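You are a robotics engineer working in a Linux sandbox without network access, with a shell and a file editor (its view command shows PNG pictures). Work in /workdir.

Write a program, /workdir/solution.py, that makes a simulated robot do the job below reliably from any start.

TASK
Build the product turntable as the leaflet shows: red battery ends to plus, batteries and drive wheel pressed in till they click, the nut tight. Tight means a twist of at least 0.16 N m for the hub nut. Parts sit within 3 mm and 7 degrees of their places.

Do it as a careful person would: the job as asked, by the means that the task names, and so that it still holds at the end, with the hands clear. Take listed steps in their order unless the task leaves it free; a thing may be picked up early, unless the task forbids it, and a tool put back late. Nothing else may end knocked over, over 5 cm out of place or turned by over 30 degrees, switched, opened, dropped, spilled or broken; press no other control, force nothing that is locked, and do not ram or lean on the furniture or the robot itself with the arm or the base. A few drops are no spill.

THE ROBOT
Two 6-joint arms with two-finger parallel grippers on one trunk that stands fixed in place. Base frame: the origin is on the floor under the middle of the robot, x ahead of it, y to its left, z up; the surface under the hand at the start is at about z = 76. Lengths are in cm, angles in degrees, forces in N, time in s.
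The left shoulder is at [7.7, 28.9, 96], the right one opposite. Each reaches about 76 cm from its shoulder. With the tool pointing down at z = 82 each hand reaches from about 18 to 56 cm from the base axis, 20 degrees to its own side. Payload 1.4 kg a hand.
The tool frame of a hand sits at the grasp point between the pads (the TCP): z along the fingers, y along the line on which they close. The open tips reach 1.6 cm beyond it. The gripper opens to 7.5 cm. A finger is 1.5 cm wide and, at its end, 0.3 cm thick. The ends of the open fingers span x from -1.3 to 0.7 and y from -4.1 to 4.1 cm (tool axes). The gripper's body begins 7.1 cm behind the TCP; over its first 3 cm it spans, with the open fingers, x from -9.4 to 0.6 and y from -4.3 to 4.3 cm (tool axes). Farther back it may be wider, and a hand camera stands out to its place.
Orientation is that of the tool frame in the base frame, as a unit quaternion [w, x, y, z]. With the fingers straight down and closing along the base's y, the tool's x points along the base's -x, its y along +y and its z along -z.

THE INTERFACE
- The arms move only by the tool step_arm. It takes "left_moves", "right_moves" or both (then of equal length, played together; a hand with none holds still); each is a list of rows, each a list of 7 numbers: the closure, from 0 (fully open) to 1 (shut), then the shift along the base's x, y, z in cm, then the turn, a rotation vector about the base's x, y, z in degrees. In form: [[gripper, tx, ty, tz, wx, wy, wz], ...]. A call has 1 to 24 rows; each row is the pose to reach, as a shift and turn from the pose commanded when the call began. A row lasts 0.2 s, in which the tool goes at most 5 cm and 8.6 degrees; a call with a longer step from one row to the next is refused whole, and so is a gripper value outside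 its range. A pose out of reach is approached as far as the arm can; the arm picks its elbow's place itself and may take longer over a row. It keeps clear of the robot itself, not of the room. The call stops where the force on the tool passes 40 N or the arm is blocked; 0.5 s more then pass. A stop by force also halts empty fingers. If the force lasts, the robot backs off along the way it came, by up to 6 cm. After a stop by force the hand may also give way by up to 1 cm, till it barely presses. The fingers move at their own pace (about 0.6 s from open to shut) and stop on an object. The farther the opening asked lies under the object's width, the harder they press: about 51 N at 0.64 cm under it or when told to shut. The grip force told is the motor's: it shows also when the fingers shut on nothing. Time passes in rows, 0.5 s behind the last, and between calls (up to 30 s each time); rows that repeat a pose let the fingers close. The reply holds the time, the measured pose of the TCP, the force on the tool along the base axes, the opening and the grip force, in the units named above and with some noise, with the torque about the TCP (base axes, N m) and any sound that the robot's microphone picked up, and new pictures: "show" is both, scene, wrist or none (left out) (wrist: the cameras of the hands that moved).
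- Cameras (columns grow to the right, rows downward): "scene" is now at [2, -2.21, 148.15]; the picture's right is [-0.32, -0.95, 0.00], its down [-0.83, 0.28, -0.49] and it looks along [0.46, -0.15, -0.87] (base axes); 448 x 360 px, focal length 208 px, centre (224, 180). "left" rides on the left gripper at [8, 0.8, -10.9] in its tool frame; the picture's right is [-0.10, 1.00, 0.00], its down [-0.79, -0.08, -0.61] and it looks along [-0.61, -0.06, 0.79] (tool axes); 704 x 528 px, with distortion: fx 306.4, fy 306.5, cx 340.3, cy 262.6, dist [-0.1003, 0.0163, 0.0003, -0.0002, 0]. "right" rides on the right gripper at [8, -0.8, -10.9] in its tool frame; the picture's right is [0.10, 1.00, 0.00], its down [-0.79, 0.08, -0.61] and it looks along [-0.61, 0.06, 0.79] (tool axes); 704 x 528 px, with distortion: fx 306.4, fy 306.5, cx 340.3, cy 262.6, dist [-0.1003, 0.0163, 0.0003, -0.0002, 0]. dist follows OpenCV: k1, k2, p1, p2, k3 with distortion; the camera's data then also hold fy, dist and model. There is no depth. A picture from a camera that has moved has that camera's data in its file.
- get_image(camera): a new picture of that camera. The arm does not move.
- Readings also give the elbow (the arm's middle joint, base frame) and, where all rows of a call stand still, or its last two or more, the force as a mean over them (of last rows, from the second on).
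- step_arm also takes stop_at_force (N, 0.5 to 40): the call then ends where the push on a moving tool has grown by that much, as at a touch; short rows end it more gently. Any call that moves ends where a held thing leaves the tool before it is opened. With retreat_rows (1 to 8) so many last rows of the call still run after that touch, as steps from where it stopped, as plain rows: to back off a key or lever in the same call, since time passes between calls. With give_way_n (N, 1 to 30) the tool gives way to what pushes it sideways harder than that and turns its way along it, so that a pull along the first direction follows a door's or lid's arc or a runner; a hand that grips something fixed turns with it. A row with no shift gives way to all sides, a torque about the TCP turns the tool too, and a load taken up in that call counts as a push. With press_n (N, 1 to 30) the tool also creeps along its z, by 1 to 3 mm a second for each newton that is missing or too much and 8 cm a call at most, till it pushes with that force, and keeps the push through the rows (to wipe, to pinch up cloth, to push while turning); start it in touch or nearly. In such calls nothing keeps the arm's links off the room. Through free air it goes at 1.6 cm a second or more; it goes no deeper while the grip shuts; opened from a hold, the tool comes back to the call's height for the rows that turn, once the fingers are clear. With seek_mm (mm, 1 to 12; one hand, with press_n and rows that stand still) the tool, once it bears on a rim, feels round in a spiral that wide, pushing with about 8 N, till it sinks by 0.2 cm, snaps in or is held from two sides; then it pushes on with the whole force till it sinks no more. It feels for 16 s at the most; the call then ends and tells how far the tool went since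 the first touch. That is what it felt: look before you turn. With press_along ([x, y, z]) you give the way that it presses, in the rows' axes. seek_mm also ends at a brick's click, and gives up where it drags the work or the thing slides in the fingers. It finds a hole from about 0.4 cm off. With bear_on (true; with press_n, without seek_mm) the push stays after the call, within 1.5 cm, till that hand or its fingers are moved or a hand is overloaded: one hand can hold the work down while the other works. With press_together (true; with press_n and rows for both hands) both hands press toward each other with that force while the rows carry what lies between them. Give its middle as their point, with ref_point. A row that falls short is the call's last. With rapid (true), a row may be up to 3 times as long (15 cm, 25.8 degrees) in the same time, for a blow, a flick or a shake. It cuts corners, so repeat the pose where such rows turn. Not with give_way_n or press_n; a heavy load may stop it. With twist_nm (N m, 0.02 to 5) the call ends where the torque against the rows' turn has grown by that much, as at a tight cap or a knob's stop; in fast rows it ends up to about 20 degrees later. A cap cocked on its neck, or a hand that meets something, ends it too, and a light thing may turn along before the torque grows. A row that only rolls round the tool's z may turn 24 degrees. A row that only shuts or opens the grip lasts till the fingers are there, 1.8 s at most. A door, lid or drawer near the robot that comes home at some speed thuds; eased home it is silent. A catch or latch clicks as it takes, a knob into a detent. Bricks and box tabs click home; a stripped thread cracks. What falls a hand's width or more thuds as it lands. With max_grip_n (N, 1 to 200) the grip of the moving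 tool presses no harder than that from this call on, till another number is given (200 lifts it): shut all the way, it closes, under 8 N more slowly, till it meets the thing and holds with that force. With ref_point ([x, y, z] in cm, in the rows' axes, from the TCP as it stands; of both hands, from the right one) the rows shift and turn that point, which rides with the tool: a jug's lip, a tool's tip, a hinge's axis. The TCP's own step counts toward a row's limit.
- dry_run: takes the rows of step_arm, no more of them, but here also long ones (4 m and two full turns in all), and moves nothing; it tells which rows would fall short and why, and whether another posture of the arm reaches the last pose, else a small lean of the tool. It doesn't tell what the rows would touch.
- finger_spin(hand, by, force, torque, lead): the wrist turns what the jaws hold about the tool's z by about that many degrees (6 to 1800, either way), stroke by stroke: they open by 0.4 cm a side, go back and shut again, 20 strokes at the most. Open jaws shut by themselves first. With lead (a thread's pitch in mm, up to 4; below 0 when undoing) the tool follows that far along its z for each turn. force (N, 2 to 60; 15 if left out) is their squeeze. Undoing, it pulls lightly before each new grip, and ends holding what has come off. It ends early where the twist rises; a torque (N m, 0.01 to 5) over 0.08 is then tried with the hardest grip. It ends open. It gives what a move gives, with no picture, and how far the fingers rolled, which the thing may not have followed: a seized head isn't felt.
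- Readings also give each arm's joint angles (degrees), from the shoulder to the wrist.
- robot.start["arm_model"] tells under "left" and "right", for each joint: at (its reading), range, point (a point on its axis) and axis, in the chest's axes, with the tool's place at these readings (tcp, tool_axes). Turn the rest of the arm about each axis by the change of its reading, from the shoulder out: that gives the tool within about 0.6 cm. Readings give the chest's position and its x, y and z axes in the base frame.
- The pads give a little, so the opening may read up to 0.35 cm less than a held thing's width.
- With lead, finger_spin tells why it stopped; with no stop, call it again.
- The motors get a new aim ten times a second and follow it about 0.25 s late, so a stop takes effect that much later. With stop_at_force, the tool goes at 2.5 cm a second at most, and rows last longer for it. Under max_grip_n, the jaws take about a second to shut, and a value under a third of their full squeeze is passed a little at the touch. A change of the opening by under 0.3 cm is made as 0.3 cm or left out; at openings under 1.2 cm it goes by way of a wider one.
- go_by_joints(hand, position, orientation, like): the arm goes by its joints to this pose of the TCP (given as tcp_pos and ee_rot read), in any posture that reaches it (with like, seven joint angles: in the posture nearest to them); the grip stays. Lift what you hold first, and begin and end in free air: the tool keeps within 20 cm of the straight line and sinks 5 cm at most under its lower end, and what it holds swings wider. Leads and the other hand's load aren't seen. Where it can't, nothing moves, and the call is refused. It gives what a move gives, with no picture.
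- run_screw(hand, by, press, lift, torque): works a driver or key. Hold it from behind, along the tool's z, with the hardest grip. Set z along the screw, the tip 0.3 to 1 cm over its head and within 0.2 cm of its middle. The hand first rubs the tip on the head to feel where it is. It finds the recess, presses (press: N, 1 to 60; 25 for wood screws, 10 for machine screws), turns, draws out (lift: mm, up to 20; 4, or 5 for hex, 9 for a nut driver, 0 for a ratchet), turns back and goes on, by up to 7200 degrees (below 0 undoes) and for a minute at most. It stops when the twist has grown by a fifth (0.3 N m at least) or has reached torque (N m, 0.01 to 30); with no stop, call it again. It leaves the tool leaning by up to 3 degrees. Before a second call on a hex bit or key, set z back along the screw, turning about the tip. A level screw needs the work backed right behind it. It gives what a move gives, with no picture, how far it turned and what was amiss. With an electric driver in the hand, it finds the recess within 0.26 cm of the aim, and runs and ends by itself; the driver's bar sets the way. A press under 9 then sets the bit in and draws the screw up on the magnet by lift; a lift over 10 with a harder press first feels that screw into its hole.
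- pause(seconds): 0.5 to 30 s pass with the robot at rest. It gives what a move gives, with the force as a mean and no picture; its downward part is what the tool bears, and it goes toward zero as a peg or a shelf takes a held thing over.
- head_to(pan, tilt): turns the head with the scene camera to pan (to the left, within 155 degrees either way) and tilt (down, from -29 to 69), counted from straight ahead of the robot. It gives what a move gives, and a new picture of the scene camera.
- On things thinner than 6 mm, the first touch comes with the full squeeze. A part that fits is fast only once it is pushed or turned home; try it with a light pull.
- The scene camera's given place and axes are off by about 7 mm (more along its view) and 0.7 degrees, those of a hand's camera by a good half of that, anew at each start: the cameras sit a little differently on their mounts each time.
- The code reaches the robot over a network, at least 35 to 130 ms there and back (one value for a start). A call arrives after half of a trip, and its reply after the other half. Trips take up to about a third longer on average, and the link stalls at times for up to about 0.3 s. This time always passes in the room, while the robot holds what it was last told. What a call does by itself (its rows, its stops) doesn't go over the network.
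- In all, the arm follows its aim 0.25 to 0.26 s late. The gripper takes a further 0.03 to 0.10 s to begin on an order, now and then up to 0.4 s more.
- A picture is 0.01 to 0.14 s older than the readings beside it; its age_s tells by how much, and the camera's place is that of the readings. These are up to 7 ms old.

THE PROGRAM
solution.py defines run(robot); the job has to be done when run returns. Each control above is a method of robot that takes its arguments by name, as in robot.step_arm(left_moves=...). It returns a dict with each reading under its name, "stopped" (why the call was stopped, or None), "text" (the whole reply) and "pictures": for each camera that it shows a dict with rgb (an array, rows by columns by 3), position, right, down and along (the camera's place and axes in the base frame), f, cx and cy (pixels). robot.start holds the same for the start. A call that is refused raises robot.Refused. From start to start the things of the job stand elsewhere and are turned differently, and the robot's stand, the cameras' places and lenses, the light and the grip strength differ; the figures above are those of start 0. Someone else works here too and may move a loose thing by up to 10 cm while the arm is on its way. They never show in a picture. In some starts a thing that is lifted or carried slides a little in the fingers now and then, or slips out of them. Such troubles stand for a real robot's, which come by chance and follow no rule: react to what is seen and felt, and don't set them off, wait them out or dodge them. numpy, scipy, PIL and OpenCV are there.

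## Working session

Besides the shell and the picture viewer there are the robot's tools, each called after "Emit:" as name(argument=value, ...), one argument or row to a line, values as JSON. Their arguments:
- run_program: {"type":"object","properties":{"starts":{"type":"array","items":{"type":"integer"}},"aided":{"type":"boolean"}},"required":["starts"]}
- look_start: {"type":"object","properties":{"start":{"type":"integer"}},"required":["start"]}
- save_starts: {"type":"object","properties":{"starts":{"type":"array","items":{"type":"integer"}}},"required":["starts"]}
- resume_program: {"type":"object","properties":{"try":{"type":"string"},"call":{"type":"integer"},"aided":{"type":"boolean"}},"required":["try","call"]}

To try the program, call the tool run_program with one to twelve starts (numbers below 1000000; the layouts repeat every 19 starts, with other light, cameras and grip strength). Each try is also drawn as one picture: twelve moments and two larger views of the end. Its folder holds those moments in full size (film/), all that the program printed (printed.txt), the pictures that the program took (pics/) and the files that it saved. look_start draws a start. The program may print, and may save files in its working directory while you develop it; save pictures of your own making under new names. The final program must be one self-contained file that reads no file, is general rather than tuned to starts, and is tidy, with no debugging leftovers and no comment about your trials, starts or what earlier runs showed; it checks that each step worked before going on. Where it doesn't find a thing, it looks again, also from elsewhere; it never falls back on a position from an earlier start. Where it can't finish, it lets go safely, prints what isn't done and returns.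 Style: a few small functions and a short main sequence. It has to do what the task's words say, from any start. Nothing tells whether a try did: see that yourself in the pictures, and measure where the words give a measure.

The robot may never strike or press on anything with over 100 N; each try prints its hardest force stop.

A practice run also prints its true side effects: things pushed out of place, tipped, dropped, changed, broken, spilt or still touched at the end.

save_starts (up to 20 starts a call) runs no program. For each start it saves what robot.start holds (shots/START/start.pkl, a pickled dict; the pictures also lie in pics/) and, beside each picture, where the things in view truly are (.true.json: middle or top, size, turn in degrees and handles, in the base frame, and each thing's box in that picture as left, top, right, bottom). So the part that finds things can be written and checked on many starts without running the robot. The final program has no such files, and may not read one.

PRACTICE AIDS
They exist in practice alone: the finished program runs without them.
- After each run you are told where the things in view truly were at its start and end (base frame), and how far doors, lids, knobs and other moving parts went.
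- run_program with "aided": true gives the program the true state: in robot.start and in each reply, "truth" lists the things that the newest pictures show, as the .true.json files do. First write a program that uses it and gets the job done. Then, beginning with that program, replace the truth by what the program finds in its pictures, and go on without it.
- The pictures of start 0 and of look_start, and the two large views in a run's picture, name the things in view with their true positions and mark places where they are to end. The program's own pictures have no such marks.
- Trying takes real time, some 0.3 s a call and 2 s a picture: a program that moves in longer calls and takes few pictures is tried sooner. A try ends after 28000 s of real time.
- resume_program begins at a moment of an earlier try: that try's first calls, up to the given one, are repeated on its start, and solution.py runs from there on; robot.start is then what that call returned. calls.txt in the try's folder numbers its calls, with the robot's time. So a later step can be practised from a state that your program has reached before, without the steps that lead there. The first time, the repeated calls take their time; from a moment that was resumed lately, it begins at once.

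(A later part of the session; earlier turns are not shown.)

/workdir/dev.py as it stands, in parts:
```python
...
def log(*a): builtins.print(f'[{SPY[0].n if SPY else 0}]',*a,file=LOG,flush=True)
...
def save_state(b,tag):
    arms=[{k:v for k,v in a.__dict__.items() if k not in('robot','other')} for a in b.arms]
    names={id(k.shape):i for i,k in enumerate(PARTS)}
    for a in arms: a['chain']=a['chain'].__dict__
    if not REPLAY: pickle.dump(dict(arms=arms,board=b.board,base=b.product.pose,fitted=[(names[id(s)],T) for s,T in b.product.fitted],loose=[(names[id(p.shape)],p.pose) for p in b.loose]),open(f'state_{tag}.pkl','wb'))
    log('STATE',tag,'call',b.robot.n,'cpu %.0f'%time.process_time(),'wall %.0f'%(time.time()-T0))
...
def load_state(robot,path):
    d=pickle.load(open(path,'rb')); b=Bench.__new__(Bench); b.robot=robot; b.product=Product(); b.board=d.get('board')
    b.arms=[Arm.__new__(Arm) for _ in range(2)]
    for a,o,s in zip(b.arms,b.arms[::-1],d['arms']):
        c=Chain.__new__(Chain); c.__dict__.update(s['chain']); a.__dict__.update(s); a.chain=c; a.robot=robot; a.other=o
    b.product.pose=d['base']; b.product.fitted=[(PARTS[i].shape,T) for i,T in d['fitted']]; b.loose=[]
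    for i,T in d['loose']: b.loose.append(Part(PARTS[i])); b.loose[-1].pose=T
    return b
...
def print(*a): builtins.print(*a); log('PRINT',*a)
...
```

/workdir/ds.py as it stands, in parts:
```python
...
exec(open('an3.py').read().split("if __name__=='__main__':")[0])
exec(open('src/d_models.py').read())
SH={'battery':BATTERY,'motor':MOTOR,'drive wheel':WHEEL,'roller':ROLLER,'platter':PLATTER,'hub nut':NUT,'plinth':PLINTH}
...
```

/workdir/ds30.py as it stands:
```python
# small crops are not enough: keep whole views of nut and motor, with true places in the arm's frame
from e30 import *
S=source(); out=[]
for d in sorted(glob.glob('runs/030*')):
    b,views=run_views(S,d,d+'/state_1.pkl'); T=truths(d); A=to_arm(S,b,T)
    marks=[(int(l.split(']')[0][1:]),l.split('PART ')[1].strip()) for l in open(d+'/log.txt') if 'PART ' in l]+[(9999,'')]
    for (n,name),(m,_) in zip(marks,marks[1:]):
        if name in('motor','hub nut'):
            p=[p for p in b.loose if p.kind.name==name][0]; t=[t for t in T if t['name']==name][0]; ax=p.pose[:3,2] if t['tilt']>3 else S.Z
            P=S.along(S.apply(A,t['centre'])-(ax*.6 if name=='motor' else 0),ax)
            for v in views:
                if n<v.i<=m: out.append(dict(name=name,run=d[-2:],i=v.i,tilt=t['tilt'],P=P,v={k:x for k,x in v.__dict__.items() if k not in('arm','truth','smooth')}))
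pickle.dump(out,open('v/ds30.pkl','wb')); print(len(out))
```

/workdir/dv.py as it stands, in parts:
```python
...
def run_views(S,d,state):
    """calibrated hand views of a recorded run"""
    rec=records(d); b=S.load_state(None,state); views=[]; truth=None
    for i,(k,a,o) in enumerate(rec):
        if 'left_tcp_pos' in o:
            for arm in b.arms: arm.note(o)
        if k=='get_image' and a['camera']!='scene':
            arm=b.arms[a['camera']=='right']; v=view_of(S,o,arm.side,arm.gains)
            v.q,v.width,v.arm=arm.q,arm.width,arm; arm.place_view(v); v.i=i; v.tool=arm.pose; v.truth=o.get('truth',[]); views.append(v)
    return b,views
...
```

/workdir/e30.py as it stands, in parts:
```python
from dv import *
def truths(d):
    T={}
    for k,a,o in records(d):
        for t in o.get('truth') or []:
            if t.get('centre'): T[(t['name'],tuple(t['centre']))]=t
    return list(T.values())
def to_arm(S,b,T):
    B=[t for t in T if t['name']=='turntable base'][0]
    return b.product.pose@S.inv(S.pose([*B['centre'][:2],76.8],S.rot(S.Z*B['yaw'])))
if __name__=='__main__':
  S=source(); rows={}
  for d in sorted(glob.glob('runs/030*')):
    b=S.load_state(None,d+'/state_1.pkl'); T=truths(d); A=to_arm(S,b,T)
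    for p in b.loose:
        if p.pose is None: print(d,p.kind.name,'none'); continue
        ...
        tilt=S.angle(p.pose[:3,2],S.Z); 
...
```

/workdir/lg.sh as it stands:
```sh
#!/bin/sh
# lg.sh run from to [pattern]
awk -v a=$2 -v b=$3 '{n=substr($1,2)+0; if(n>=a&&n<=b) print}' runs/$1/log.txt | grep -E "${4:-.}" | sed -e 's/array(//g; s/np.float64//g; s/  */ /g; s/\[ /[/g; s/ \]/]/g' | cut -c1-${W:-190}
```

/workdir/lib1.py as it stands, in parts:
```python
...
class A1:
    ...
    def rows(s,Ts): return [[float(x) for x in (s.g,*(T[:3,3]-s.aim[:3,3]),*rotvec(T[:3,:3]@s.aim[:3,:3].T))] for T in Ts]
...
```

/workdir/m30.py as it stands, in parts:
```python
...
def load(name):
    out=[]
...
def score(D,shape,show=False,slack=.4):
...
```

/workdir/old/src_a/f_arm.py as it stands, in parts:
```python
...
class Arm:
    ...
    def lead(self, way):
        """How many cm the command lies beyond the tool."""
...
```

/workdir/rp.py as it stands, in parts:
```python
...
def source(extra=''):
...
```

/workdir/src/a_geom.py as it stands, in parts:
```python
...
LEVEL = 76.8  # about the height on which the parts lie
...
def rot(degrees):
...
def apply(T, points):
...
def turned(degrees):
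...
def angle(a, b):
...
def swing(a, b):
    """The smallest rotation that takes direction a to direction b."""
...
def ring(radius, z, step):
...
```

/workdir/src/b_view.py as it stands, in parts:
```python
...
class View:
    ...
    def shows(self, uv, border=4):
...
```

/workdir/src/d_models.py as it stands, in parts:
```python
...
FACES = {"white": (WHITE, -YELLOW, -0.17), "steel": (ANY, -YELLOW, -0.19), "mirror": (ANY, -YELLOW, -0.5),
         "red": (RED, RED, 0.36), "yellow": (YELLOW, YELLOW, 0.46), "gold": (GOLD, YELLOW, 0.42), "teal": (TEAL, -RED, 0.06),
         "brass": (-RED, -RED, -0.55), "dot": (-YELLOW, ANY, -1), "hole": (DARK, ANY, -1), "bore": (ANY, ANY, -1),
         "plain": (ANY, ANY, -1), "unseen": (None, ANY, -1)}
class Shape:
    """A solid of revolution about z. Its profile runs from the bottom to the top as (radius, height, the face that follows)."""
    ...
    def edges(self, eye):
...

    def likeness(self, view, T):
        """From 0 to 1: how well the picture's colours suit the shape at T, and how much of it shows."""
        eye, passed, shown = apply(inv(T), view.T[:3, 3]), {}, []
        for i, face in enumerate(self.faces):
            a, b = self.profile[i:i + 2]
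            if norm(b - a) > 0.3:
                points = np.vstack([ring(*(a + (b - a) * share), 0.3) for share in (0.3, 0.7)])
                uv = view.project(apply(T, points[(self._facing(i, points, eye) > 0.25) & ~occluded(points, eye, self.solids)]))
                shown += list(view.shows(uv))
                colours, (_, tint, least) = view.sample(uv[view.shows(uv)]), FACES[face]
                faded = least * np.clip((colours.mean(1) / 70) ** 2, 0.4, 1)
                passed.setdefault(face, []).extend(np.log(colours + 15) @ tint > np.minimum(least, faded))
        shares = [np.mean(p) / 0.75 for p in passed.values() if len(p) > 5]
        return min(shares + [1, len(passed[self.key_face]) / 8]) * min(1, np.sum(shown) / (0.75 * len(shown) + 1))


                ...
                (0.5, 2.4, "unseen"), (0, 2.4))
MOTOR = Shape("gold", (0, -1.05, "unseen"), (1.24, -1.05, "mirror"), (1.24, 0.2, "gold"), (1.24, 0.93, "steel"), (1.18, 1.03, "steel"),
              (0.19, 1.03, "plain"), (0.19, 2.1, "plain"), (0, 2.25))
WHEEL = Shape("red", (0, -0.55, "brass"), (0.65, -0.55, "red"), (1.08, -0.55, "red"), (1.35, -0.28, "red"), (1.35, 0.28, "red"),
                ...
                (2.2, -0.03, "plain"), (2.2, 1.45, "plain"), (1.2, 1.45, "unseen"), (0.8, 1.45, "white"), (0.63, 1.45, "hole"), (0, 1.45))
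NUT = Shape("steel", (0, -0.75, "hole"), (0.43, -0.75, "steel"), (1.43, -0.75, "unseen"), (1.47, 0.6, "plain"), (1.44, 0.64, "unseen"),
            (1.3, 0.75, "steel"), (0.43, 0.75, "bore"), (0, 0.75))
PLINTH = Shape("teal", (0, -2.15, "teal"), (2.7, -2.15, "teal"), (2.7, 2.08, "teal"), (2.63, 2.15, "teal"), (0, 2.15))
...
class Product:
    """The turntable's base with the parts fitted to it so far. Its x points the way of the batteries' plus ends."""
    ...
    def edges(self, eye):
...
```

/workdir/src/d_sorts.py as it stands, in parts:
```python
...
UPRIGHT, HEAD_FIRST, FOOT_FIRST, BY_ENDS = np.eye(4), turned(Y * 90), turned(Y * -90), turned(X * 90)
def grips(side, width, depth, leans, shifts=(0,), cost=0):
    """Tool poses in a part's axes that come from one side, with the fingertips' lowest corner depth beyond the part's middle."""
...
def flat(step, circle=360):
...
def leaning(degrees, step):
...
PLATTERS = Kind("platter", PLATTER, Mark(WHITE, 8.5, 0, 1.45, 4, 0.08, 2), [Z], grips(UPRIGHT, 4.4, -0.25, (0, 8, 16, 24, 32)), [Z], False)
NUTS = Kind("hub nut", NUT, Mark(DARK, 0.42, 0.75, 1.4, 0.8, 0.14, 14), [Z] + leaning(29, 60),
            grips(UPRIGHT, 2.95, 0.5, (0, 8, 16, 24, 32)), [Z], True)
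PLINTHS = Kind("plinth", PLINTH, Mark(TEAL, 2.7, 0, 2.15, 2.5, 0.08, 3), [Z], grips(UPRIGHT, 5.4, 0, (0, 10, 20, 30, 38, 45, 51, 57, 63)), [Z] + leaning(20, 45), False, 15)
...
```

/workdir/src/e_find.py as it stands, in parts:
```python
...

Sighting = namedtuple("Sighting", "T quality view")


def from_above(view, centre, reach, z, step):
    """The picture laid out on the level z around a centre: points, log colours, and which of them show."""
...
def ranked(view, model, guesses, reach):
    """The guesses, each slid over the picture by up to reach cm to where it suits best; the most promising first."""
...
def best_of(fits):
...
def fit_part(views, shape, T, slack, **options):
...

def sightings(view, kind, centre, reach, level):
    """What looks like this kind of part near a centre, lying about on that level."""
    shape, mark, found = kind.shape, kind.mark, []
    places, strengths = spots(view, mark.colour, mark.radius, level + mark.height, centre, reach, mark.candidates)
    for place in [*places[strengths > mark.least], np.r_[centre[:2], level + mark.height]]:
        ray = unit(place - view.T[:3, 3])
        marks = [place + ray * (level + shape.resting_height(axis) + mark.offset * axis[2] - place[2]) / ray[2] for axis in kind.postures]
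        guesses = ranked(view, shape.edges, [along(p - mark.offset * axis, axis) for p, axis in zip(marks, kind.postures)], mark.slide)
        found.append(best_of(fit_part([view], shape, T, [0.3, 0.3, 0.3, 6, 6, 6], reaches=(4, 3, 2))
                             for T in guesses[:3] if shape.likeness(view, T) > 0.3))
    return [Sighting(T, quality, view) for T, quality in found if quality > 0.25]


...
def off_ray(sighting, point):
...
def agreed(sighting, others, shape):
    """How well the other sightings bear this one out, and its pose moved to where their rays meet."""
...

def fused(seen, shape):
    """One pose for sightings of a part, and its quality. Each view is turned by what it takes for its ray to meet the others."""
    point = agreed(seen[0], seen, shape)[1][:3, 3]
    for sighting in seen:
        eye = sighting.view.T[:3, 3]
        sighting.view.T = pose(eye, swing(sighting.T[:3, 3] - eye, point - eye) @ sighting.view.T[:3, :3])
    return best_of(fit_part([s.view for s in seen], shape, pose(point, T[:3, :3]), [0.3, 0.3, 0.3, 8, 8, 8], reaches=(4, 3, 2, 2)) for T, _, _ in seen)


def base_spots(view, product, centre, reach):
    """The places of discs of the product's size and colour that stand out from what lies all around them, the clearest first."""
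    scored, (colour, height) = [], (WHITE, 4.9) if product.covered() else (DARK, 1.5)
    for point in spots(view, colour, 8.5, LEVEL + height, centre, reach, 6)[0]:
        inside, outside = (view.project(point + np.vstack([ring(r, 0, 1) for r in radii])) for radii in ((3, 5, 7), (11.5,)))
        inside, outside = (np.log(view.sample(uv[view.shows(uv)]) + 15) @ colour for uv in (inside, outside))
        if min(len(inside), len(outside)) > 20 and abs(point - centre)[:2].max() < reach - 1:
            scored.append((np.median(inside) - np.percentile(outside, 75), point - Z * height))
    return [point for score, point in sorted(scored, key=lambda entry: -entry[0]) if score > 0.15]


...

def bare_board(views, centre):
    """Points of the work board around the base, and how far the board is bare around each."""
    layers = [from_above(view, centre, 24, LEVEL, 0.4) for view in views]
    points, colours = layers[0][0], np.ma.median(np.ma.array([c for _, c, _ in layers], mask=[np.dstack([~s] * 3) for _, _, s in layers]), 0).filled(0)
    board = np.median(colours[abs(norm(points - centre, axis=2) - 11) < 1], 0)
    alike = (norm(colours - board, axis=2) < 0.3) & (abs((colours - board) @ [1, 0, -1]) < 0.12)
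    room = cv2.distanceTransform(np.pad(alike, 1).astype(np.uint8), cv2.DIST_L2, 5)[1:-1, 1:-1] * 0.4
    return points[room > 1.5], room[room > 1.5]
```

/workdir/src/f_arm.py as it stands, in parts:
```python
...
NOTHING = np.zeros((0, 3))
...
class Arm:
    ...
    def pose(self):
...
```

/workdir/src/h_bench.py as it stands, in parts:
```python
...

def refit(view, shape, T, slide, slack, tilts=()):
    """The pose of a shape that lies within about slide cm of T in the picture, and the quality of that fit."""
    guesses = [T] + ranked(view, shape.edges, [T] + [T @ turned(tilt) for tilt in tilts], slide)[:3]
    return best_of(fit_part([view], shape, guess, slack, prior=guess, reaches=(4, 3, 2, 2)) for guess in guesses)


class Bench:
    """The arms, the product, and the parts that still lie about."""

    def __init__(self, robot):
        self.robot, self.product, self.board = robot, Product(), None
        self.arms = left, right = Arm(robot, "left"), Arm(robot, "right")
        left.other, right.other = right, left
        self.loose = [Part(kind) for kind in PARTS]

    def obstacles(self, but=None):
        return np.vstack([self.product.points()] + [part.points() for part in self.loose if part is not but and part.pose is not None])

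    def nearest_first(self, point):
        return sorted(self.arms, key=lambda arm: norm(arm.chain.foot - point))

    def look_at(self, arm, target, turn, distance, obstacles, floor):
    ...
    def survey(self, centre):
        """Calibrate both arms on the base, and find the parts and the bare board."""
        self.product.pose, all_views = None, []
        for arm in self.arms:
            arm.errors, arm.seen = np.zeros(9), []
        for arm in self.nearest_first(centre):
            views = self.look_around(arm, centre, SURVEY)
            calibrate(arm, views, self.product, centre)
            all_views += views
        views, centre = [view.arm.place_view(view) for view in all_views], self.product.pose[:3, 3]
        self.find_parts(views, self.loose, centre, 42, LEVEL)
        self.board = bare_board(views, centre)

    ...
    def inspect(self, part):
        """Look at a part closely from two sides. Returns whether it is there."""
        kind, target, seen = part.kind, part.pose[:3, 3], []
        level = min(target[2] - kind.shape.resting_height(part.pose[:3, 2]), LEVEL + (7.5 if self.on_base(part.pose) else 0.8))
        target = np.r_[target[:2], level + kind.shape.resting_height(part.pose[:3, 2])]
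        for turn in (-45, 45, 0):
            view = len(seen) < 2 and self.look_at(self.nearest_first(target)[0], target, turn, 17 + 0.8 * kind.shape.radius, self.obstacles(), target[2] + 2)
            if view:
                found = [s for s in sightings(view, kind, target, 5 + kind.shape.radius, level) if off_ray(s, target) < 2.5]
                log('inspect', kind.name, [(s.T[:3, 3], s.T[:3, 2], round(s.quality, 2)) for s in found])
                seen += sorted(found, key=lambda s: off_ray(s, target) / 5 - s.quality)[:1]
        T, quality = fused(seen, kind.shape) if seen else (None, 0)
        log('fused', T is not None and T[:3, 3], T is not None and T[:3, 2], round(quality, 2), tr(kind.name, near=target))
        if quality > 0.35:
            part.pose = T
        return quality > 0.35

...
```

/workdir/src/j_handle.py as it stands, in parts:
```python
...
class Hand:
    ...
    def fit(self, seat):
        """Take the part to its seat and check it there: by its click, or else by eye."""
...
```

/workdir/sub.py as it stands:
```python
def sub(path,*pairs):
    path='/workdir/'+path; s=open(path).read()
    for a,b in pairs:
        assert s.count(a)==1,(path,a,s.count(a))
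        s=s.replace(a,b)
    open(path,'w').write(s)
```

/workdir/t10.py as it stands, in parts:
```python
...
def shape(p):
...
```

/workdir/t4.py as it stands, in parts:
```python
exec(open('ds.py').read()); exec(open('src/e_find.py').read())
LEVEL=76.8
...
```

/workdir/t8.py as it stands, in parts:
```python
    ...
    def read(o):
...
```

View /workdir/v/a.png

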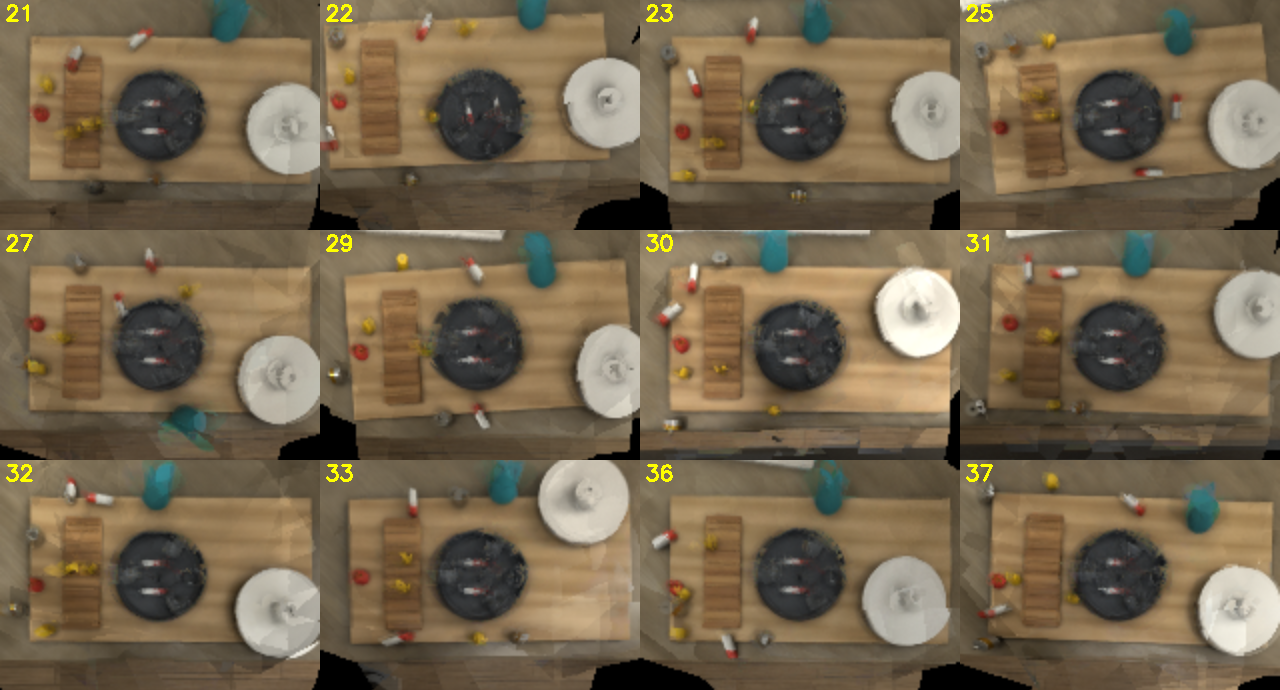

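```bash
cd /workdir && sed -i 's/v.q,v.width,v.arm=arm.q,arm.width,arm;/v.q,v.width,v.arm,v.gains=arm.q,arm.width,arm,arm.gains;/' dv.py && python ds30.py && python - <<'E'
from m30 import *
D=load('hub nut'); score(D,S.NUT,True)
E
```

```text
92
depth mean 0.06 sd 0.21 max 0.60 hyst 0.61 tilt 1.8 q 0.87 qmin 0.31 like min 1.00
```

View /workdir/v/a.png

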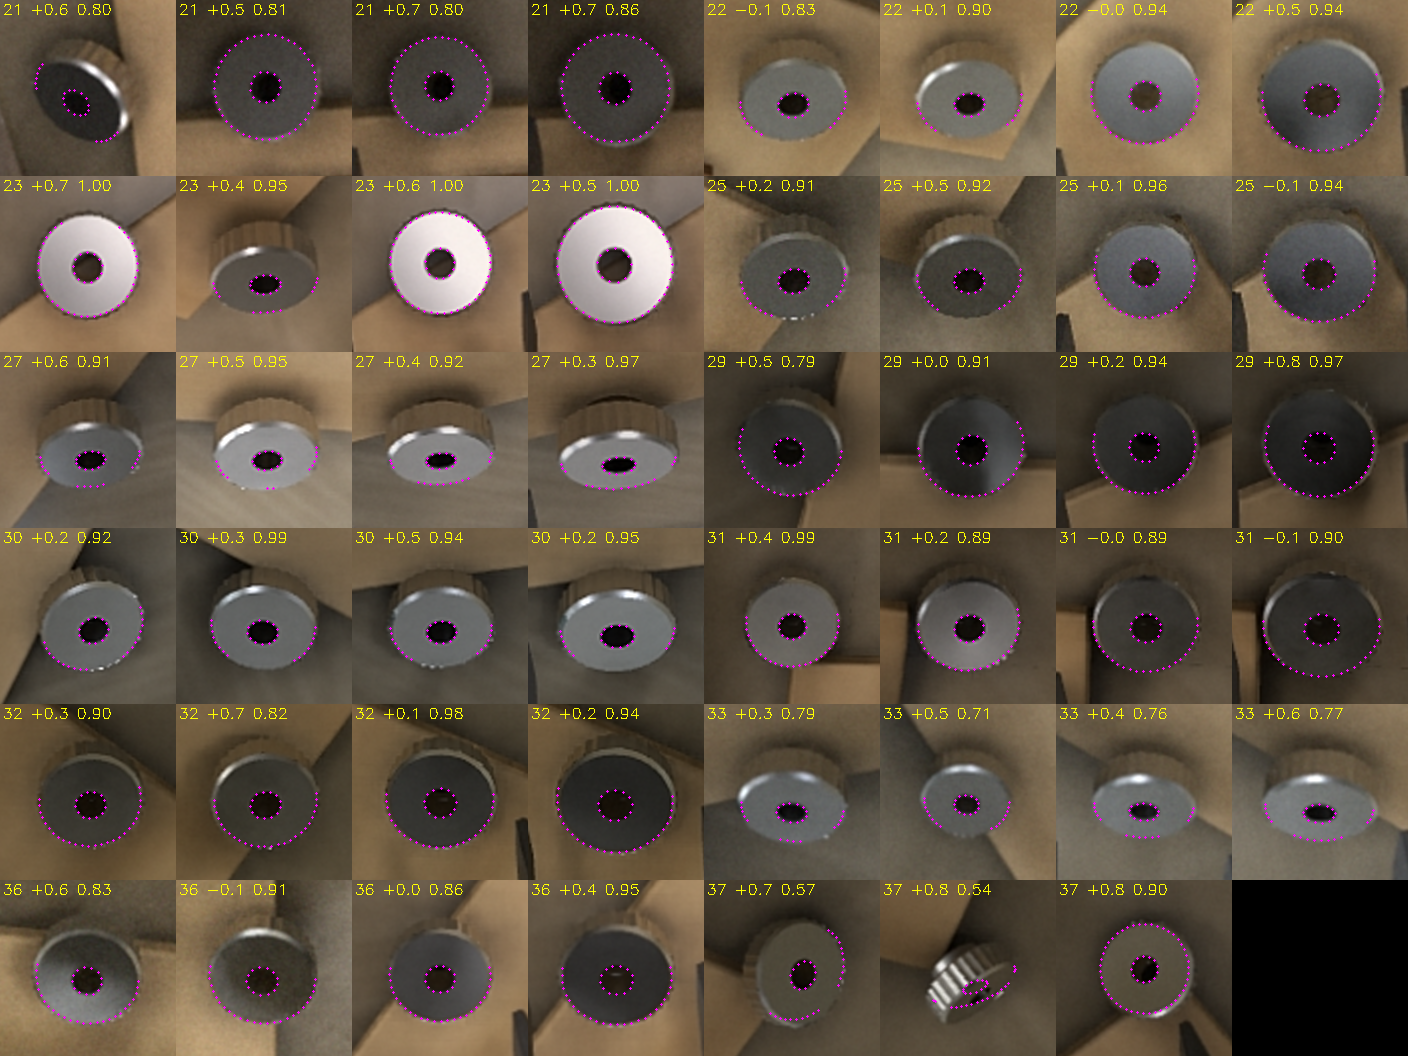

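```bash
cd /workdir && cat > t33.py <<'E'
from m30 import *
D=[e for e in load('hub nut') if e['run']!='37']
def nut(top,cham,knurl,r=1.46,z=.6,rt=1.32):
    S.FACES.update(steel=(top,-S.YELLOW,-.19),knurl=(knurl,S.ANY,-1),rim=(cham,S.ANY,-1))
    mid=[] if cham is top else [(rt+.01,.74,'unseen')]
    return S.Shape("steel",(0,-.75,"hole"),(.45,-.75,"steel"),(.9,-.75,"unseen"),(.9,-.25,"steel"),(r,-.25,"knurl"),(r,z,"steel" if cham is top else "rim"),*mid,(rt,.75,"steel"),(.43,.75,"bore"),(0,.75))
A,Yc,W=S.ANY,-S.YELLOW,S.WHITE
for n,sh in (('any',(A,A,A)),('chroma',(Yc,Yc,A)),('any/chroma',(A,Yc,A)),('any/white',(A,W,A)),('any/mix',(A,(W+2*Yc)/2.5,A))):
    print(n,end=' '); score(D,nut(*sh))
E
python t33.py
```

```text
any depth mean 0.05 sd 0.22 max 0.57 hyst 0.39 tilt 2.2 q 0.77 qmin 0.55 like min 1.00
chroma depth mean 0.01 sd 0.24 max 0.67 hyst 0.67 tilt 1.8 q 0.41 qmin 0.09 like min 1.00
any/chroma depth mean 0.03 sd 0.19 max 0.47 hyst 0.36 tilt 2.0 q 0.58 qmin 0.29 like min 1.00
any/white depth mean -0.03 sd 0.26 max 0.63 hyst 0.31 tilt 2.2 q 0.68 qmin 0.26 like min 0.93
any/mix depth mean -0.01 sd 0.22 max 0.58 hyst 0.30 tilt 2.0 q 0.69 qmin 0.39 like min 1.00
```

```bash
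cd /workdir && python - <<'E'
from m30 import *
D=load('motor'); E=score(D,S.MOTOR,True); print(np.round(E[:,1,3],1))
E
```

```text
depth mean -0.17 sd 0.24 max 0.61 hyst 0.22 tilt 1.3 q 0.61 qmin 0.00 like min 0.00
[1.  1.  1.  1.  1.  1.  1.  1.  1.  1.  1.  1.  1.  1.  0.  1.  1.  1.  1.  0.9 1.  1.  1.  1.  1.  1.  1.  1.  1.  1.  1.  1.  1.  1.  1.  1.  1.  1.  1.  1.  1.  1.  0.  0.  0. ]
```

View /workdir/v/a.png

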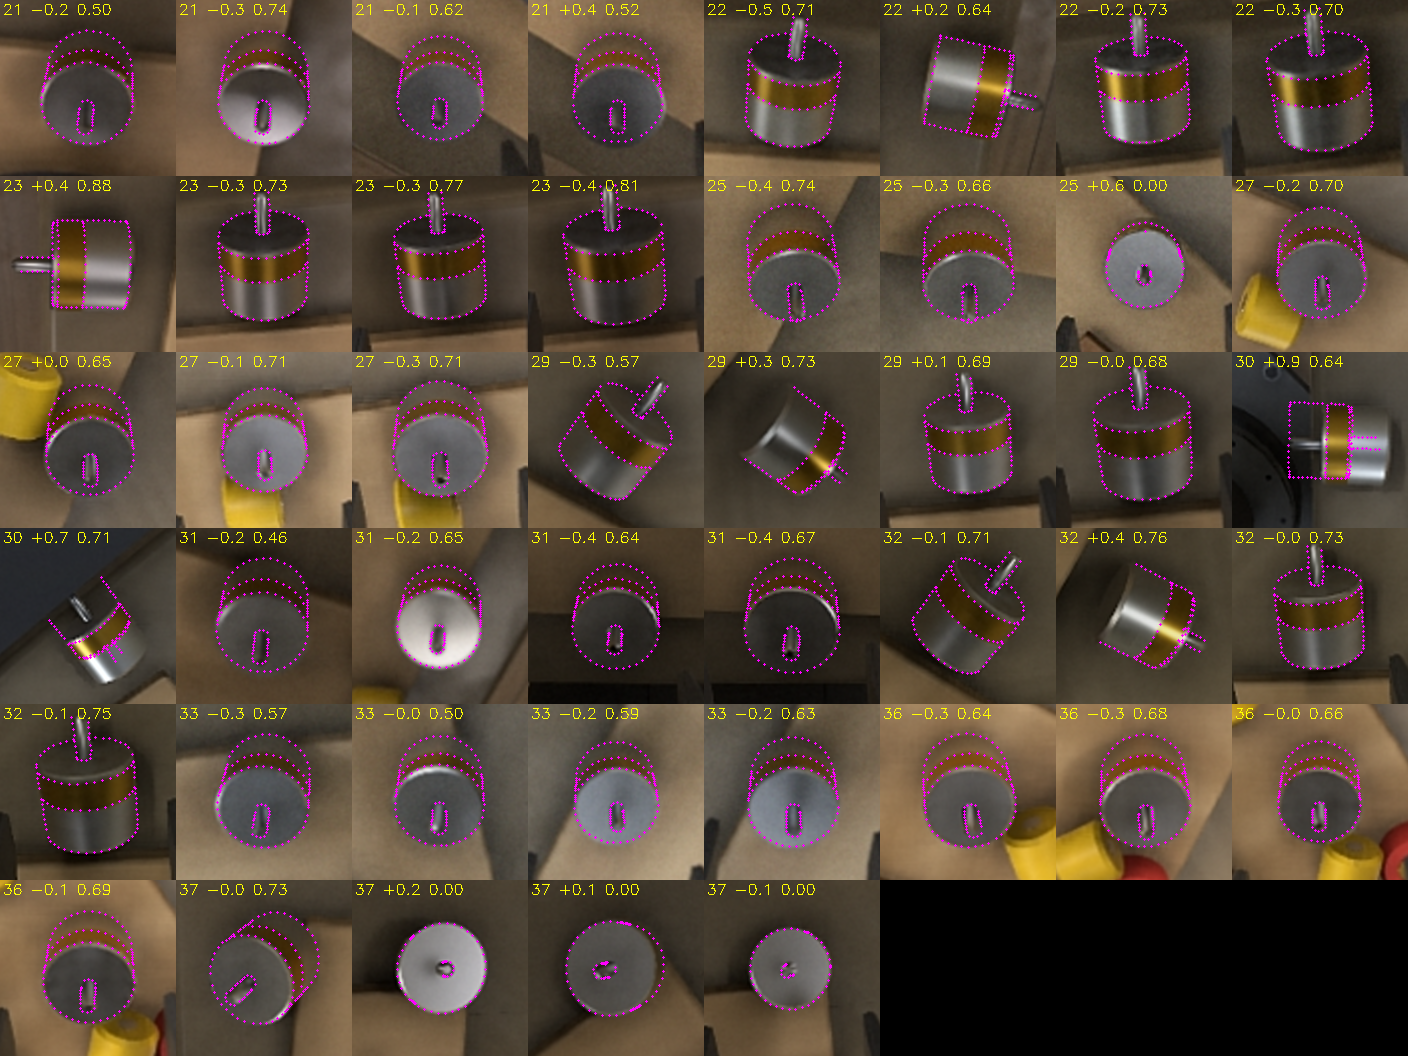

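```bash
cd /workdir && python - <<'E'
from sub import sub
sub('src/d_models.py',
("""    def likeness(self, view, T):
        \"\"\"From 0 to 1: how well the picture's colours suit the shape at T, and how much of it shows.\"\"\"""",
"""    def likeness(self, view, T, key_samples=0):
        \"\"\"From 0 to 1: how well the picture's colours suit the shape at T, and how much of it and of its key face shows.\"\"\""""),
("min(shares + [1, len(passed[self.key_face]) / 8])","min(shares + [1, (len(passed[self.key_face]) + 1) / (key_samples + 1)])"),
("""NUT = Shape("steel", (0, -0.75, "hole"), (0.43, -0.75, "steel"), (1.43, -0.75, "unseen"), (1.47, 0.6, "plain"), (1.44, 0.64, "unseen"),
            (1.3, 0.75, "steel"), (0.43, 0.75, "bore"), (0, 0.75))""",
"""NUT = Shape("steel", (0, -0.75, "bore"), (0.45, -0.75, "steel"), (0.9, -0.75, "plain"), (0.9, -0.25, "steel"), (1.46, -0.25, "plain"),
            (1.46, 0.6, "steel"), (1.32, 0.75, "steel"), (0.43, 0.75, "bore"), (0, 0.75))"""))
sub('src/e_find.py',
("if shape.likeness(view, T) > 0.3))","if shape.likeness(view, T, 8) > 0.3))"),
)
E
cat > t33.py <<'E'
from m30 import *
D=[e for e in load('motor') if e['run']!='30']
for r,rt,zt,zb in ((1.24,1.18,1.03,-1.05),(1.255,1.2,1.03,-1.05),(1.26,1.22,1.05,-1.05),(1.25,1.22,1.05,-1.05)):
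    sh=S.Shape("gold",(0,zb,"unseen"),(r,zb,"mirror"),(r,.2,"gold"),(r,.93,"steel"),(rt,zt,"steel"),(.19,zt,"plain"),(.19,2.1,"plain"),(0,2.25))
    print(r,rt,end=' '); E=score(D,sh); up=np.array([e['tilt']<45 for e in D]); print(E[up,:,0].mean(),E[~up,:,0].mean())
E
python t33.py
```

```text
1.24 1.18 depth mean -0.19 sd 0.22 max 0.63 hyst 0.18 tilt 1.3 q 0.69 qmin 0.46 like min 0.87
-0.22002074588814363 -0.1491845712989453
1.255 1.2 depth mean -0.07 sd 0.23 max 0.72 hyst 0.14 tilt 1.4 q 0.69 qmin 0.48 like min 0.87
-0.07912194179240482 -0.044690652757704556
1.26 1.22 depth mean 0.06 sd 0.22 max 0.66 hyst 0.12 tilt 1.5 q 0.69 qmin 0.50 like min 0.94
0.05620540335053653 0.05625625954749303
1.25 1.22 depth mean -0.01 sd 0.21 max 0.60 hyst 0.11 tilt 1.5 q 0.70 qmin 0.50 like min 0.94
-0.015926025355412557 0.006124497725826768
```

```bash
cd /workdir && python - <<'E'
from sub import sub
import re
sub('src/d_models.py',
("""(0, -1.05, "unseen"), (1.24, -1.05, "mirror"), (1.24, 0.2, "gold"), (1.24, 0.93, "steel"), (1.18, 1.03, "steel"),
              (0.19, 1.03, "plain")""","""(0, -1.05, "unseen"), (1.25, -1.05, "mirror"), (1.25, 0.2, "gold"), (1.25, 0.93, "steel"), (1.22, 1.05, "steel"),
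              (0.19, 1.05, "plain")"""))
s=open('src/e_find.py').read()
s=s[:s.index('def bare_board')]+'''def find_rectangle(points, tint, size):
    """The pose of the rectangle of this size along whose edges a picture from above has most tint inside against outside."""
    tint, scored = tint.filled(np.ma.median(tint)).astype(np.float32), []
    tint = tint.clip(*np.percentile(tint, (25, 99)))
    for R in (rot(Z * turn) for turn in np.arange(0, 180, 1.5)):
        depth = (size / 2 - abs((points - points.mean((0, 1))) @ R)[..., :2]).min(-1)
        inside, outside = (abs(depth - middle) < 0.7 for middle in (0.7, -0.7))
        score = cv2.filter2D(tint, -1, inside / inside.sum() - outside / outside.sum(), borderType=cv2.BORDER_REPLICATE)
        scored.append((pose(points.reshape(-1, 3)[score.argmax()], R), score.max()))
    return best_of(scored)[0]


def find_boards(views, centre):
    """Points of the work board with their distance from its edge, and points of the ribbed parts board that lies on it."""
    layers = [from_above(view, centre, 38, LEVEL, 0.4) for view in views]
    colours = np.ma.median(np.ma.array([c for _, c, _ in layers], mask=[np.dstack([~shown] * 3) for _, _, shown in layers]), 0)
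    points, spread = layers[0][0], layers[0][0][::3, ::3].reshape(-1, 3)
    depths = [(size / 2 - abs(apply(inv(find_rectangle(points, (colours * tint).sum(2), size)), spread))[:, :2]).min(1) for size, tint in BOARDS]
    return (spread[depths[0] > 0], depths[0][depths[0] > 0]), spread[depths[1] > 0] + Z * 0.6
'''
s=s.replace('Sighting = namedtuple("Sighting", "T quality view")\n','Sighting = namedtuple("Sighting", "T quality view")\nBOARDS = [(np.array([56, 29]), [1, 0.3, -1]), (np.array([22, 7]), [1, -1.15, 0])]  # sizes and tints\n')
a,b=s.index('def fused'),s.index('def base_spots')
s=s[:a]+'''def refit(view, shape, T, slide, slack, tilts=()):
    """The pose of a shape that lies within about slide cm of T in the picture, and the quality of that fit."""
    guesses = [T] + ranked(view, shape.edges, [T] + [T @ turned(tilt) for tilt in tilts], slide)[:3]
    return best_of(fit_part([view], shape, guess, slack, prior=guess, reaches=(4, 3, 2, 2)) for guess in guesses)


def fused(seen, views, shape):
    """The pose that the views bear out best of those in which a part was seen, and its quality.
    Each view is turned by what it takes for its ray to meet the others."""
    slack, views = [0.3, 0.3, 0.3, 8, 8, 8], [copy(view) for view in views]
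    readings = [[Sighting(*refit(view, shape, lead.T, 1.2, slack), view) for view in views] for lead in seen]
    seen = sorted(max(readings, key=lambda reading: sum(merit(shape, s) for s in reading)), key=lambda s: -s.quality)
    seen = [s for s in seen if s.quality >= 0.6 * seen[0].quality]
    point = agreed(seen[0], seen, shape)[1][:3, 3]
    for sighting in seen:
        eye = sighting.view.T[:3, 3]
        sighting.view.T = pose(eye, swing(sighting.T[:3, 3] - eye, point - eye) @ sighting.view.T[:3, :3])
    return best_of(fit_part([s.view for s in seen], shape, pose(point, T[:3, :3]), slack, reaches=(4, 3, 2, 2)) for T, _, _ in seen)


'''+s[b:]
s=s.replace('''def sightings(view, kind''','''def merit(shape, sighting):
    """Of two postures that fit about as well, the one that explains more edges is the better."""
    return sighting.quality * len(shape.edges(apply(inv(sighting.T), sighting.view.T[:3, 3]))) ** 0.3


def sightings(view, kind''')
s=s.replace('''        found.append(best_of(fit_part([view], shape, T, [0.3, 0.3, 0.3, 6, 6, 6], reaches=(4, 3, 2))
                             for T in guesses[:3] if shape.likeness(view, T, 8) > 0.3))
    return [Sighting(T, quality, view) for T, quality in found if quality > 0.25]''','''        fits = [Sighting(*fit_part([view], shape, T, [0.3, 0.3, 0.3, 6, 6, 6], reaches=(4, 3, 2)), view)
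                for T in guesses[:tries] if shape.likeness(view, T, 8) > 0.3]
        found += sorted(fits, key=lambda fit: merit(shape, fit))[-1:]
    return [sighting for sighting in found if sighting.quality > 0.25]''').replace('def sightings(view, kind, centre, reach, level):','def sightings(view, kind, centre, reach, level, tries=3):')
open('src/e_find.py','w').write(s)
s=open('src/h_bench.py').read()
a,b=s.index('def refit'),s.index('class Bench'); s=s[:a]+s[b:]
open('src/h_bench.py','w').write(s)
sub('src/h_bench.py',
("self.robot, self.product, self.board = robot, Product(), None","self.robot, self.product, self.board, self.ribs = robot, Product(), None, NOTHING"),
("np.vstack([self.product.points()] +","np.vstack([self.product.points(), self.ribs] +"),
("self.board = bare_board(views, centre)","self.board, self.ribs = find_boards(views, centre)"),
("kind, target, seen = part.kind, part.pose[:3, 3], []","kind, target, views, seen = part.kind, part.pose[:3, 3], [], []"),
("sightings(view, kind, target, 5 + kind.shape.radius, level) if","sightings(view, kind, target, 5 + kind.shape.radius, level, 8) if"),
("""                seen += sorted(found, key=lambda s: off_ray(s, target) / 5 - s.quality)[:1]
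        T, quality = fused(seen, kind.shape) if seen else (None, 0)""","""                seen += sorted(found, key=lambda s: off_ray(s, target) / 5 - s.quality)[:1]
                views.append(view)
        T, quality = fused(seen, views, kind.shape) if seen else (None, 0)"""),
)
sub('src/d_sorts.py',
("""[Z] + leaning(29, 60),
            grips(UPRIGHT, 2.95, 0.5, (0, 8, 16, 24, 32)), [Z], True)""","""[Z, -Z] + leaning(34, 45) + flat(30),
            grips(UPRIGHT, 2.95, 0.55, (0, 8, 16, 24, 32, 40, 48)) + grips(turned(X * 180), 2.95, 0.55, (0, 20, 38, 50)), [Z] + leaning(20, 45) + flat(45), False)"""))
sub('dev.py',("board=b.board,","board=b.board,ribs=b.ribs,"),("b.board=d.get('board')","b.board=d.get('board'); b.ribs=d.get('ribs',NOTHING)"),
("a.robot=robot; a.other=o","a.robot=robot; a.other=o; a.columns=np.vstack([ring(r, z, 2) + a.chain.foot * [1, y, 0] for r, y in ((6.5, 1), (9, -1)) for z in range(86, 112, 2)])"))
E
cat > t32.py <<'E'
from e30 import *
import time
S=source(); Z=S.Z
for d in sorted(glob.glob('runs/030*')):
    b,views=run_views(S,d,d+'/state_0.pkl'); c=b.product.pose[:3,3]; T=truths(d); A=to_arm(S,b,T); t0=time.time()
    (P,room),ribs=S.find_boards(views[:12],c); e=[]
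    for pts,n in((P,'birch work board'),(ribs,'ribbed parts board')):
        t=[t for t in T if t['name']==n][0]; L=S.apply(S.inv(A@S.pose(t['centre'],S.rot(Z*t['yaw']))),pts); e+=[*L.min(0)[:2],*L.max(0)[:2]]
    st=pickle.load(open(d+'/state_1.pkl','rb')); st['board']=(P,room); st['ribs']=ribs; pickle.dump(st,open(d+'/state_1.pkl','wb'))
    print(d[-2:],np.round(e,1),'%.1fs'%(time.time()-t0))
E
python t32.py
```

```text
21 [-28.  -13.8  27.4  14.3  -3.5 -10.6   2.7  11.1] 1.9s
22 [-28.7 -14.7  27.7  14.8  -4.1  -9.6   2.7  11. ] 1.8s
23 [-27.9 -13.7  27.5  14.3  -3.5 -10.2   2.7  10.3] 1.7s
25 [-28.1 -14.3  27.9  14.9  -4.1 -10.1   2.9  10.9] 1.8s
27 [-28.  -13.7  27.4  14.3  -3.5 -10.4   2.7  11.2] 1.8s
29 [-28.1 -14.8  27.9  14.4  -4.1 -10.7   2.9  11.3] 1.8s
30 [-28.  -13.8  27.4  14.1  -3.4 -10.3   2.7  11.3] 1.9s
31 [-28.3 -14.4  27.7  14.6  -3.7 -10.8   2.9  10.9] 1.8s
32 [-27.8 -13.7  27.4  14.1  -3.3 -10.2   2.7  11.4] 1.9s
33 [-28.  -14.   27.6  14.3  -3.5 -10.    2.7  10.4] 1.9s
36 [-28.  -13.9  27.5  14.3  -3.5 -10.4   2.7  11.3] 1.7s
37 [-28.4 -14.5  27.8  14.8  -3.8  -9.7   2.9  10.9] 1.7s
```

```bash
cd /workdir && cat > t34.py <<'E'
from e30 import *
import time
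S=source(); Z=S.Z; S.log=lambda *a:None; rows={}; names=sys.argv[2:]
for d in sorted(glob.glob('runs/030*'))[int(sys.argv[1])::2]:
    b,views=run_views(S,d,d+'/state_0.pkl'); T=truths(d); A=to_arm(S,b,T)
    marks=[int(l.split(']')[0][1:]) for l in open(d+'/log.txt') if 'PART ' in l]+[9999]
    for p,n,m in zip(b.loose,marks,marks[1:]):
        if names and p.kind.name.split()[-1] not in names: continue
        vs=[v for v in views if n<v.i<=m]; b.look_at=lambda *a: vs.pop(0) if vs else None
        q=[]; S.log=lambda *a: q.append(a[3]) if a[0]=='fused' else 0
        ok=b.inspect(p)
        c=p.pose[:3,3]+(p.pose[:3,2]*.6 if p.kind.name=='motor' else 0)
        t=min((t for t in T if t['name']==p.kind.name),key=lambda t:S.norm(S.apply(A,t['centre'])-c)); e=c-S.apply(A,t['centre'])
        tilt=S.angle(p.pose[:3,2],S.Z); tt=t['tilt']
        if p.kind.name in('battery','roller'): tilt=abs(90-tilt); tt=min(tt,180-tt)
        if names or S.norm(e[:2])>.6 or abs(e[2]-.1)>.3 or q[0]<.6: rows.setdefault(p.kind.name,[]).append(f"{d[-2:]}:{S.norm(e[:2]):.1f}/{e[2]:+.2f}/{tilt:.0f}({tt})q{q[0]}")
for k,v in rows.items(): print(k,' '.join(v))
E
(python t34.py 0 > v/p1.txt &); python t34.py 1; sleep 8; cat v/p1.txt; cat > t35.py <<'E'
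from dv import *
S=source(); Z=S.Z
b,views=run_views(S,'runs/029_start1','runs/029_start1/state_8.pkl'); p=b.loose[-1]; assert p.kind is S.NUTS
for ids,P in(((581,583),[48.27,-3.62,77.55]),((550,552),[42.2,-8.8,77.6]),((533,535),[42.2,-8.8,77.6])):
    vs=[v for v in views if v.i in ids]; b.look_at=lambda *a: vs.pop(0) if vs else None; p.pose=S.pose(P); b.inspect(p)
E
python t35.py | grep fused
```

```text
plinth 22:0.6/+0.65/1(0)q0.99
battery 22:0.9/+0.88/1(0)q0.94 31:0.7/+0.15/0(0)q0.81
roller 22:0.3/+0.55/2(13)q0.79 22:0.8/+0.77/0(0)q0.88 29:0.9/+0.60/89(90)q0.81
hub nut 22:0.4/+0.06/1(0)q0.59 33:0.2/+0.45/3(0)q0.69
platter 29:0.5/-0.22/5(6)q0.73
motor 31:0.3/+0.58/1(0)q0.58 33:0.2/+0.28/2(0)q0.54
[0] fused [48.9  -3.86 77.01] [ 0.02 -0.04 -1.  ] 0.69 []
[0] fused [42.38 -8.69 77.75] [-0.02 -0.12  0.99] 0.67 []
[0] fused [42.12 -8.85 77.93] [ 0.   -0.01  1.  ] 0.78 []
```

```bash
cd /workdir && W=150 ./lg.sh 029_start0 380 800 'turns|stroke|confirm|sunk|peck|miss' | cut -c1-150
```

```text
[396] miss [0.03 0.1 0.1] [-1.47 0.67 -0.02]
[403] sunk -0.18 [-2.2 3.4 4.8] [-0.09 0.1 -0.18] [([0., 0., 8.]), 0)]
[407] confirm 0.9 [-0.01 -0.08 -0.04] [0.07 0.36 0.] [([0., 0., 8.]), 0)]
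[407] stroke right 19 0
[433] turns 0.50 2.82 [0.03 0.07 0.09 0.08 0.07 0.1 0.05 0.05 0.11 0.11 0.11 0.06 0.08 0.1 0.11 0.09 0.09 0.07] [([41.3, -11.6, 84.8], 99.0, 0), ([41.
[460] turns 1.00 2.81 [0.09 0.04 0.08 0.08 0.06 0.07 0.09 0.06 0.07 0.05 0.06 0.07 0.06 0.13 0.13 0.02 0.06 0.09] [([41.3, -11.6, 84.7], -84.0, 0), ([
[487] turns 1.50 2.81 [0.09 0.02 0.06 0.09 0.05 0.04 0.09 0.07 0.09 0.08 0.07 0.07 0.05 0.07 0.07 0.1 0.07 0.11] [([41.3, -11.6, 84.6], 95.0, 0), ([41
[513] turns 2.00 2.81 [0.05 0.05 0.03 0.06 0.1 0.06 0.05 0.06 0.05 0.01 0.08 0.05 0.1 0.1 0.05 0.05 0.06 0.1] [([41.3, -11.6, 84.6], -85.0, 0), ([41.3
[540] turns 2.50 2.81 [0.05 0.04 0.1 0.01 0.08 0.08 0.08 0.06 0.1 0. 0.04 0.07 0.06 0.11 0.09 0.07 0.05 0.08] [([41.3, -11.6, 84.5], 95.0, 0), ([41.3,
[566] turns 3.00 2.81 [0.1 0.05 0.07 0.03 0.08 0.02 0.09 0.06 0.01 0.04 0.01 0.07 0.07 0.07 0.11 0.06 0.11 0.08] [([41.3, -11.6, 84.4], -85.0, 0), ([4
[592] turns 3.50 2.81 [0.1 0.08 0.02 0.04 0.06 0.11 0.06 0.07 0.09 0.08 0.06 0.06 0.07 0.1 0.06 0.04 0.08 0.07] [([41.3, -11.6, 84.4], 95.0, 0), ([41.
[618] turns 4.00 2.81 [0.1 0.1 0.08 0.03 0.04 0.1 0.09 0.07 0.09 0.08 0.11 0.07 0.07 0.11 0.07 0.09 0.07 0.06] [([41.3, -11.6, 84.3], -85.0, 0), ([41.
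[644] turns 4.50 2.81 [0.09 0.04 0.08 0.07 0.08 0.05 0.05 0.13 0.06 0.05 0.11 0.09 0.09 0.09 0.07 0.06 0.09 0.09] [([41.3, -11.6, 84.3], 95.0, 0), ([4
[672] turns 5.00 2.81 [0.07 0.03 0.09 0.04 0.1 0.1 0.06 0.1 0.06 0.08 0.06 0.08 0.07 0.07 0.08 0.09 0.08 0.07] [([41.3, -11.6, 84.2], -85.0, 0), ([41.
[698] turns 5.50 2.81 [0.09 0.05 0.06 0.03 0.07 0.07 0.06 0.09 0.1 0.04 0.1 0.07 0.04 0.09 0.09 0.08 0.11 0.08] [([41.3, -11.6, 84.1], 95.0, 0), ([41.
[724] turns 6.00 2.81 [0.1 -0.02 0.04 0.12 0.03 0.08 0.05 0.08 0.08 0.05 0.06 0.08 0.05 0.07 0.09 0.06 0.16 0.28] [([41.3, -11.6, 84.1], -83.0, 0), ([
[733] turns 6.03 2.81 [0.36] [([41.3, -11.5, 84.1], -91.0, 0), ([41.3, -11.5, 80.7], -91.0, 0)]
[759] miss [-0.11 -0.11 0.09] [-0.07 -0.14 -0.]
[762] miss [-0.03 -0.05 0.09] [-0.21 -0.18 -0.]
[776] sunk -0.11 [0.8 1.4 8.8] [0.15 0.11 -0.11] [([-0.1, 0.1, 7.]), 0)]
[780] confirm 0.85 [0.07 0.15 -0.1] [0.31 0. 0.25] [([-0.1, 0.2, 7.]), 0)]
```

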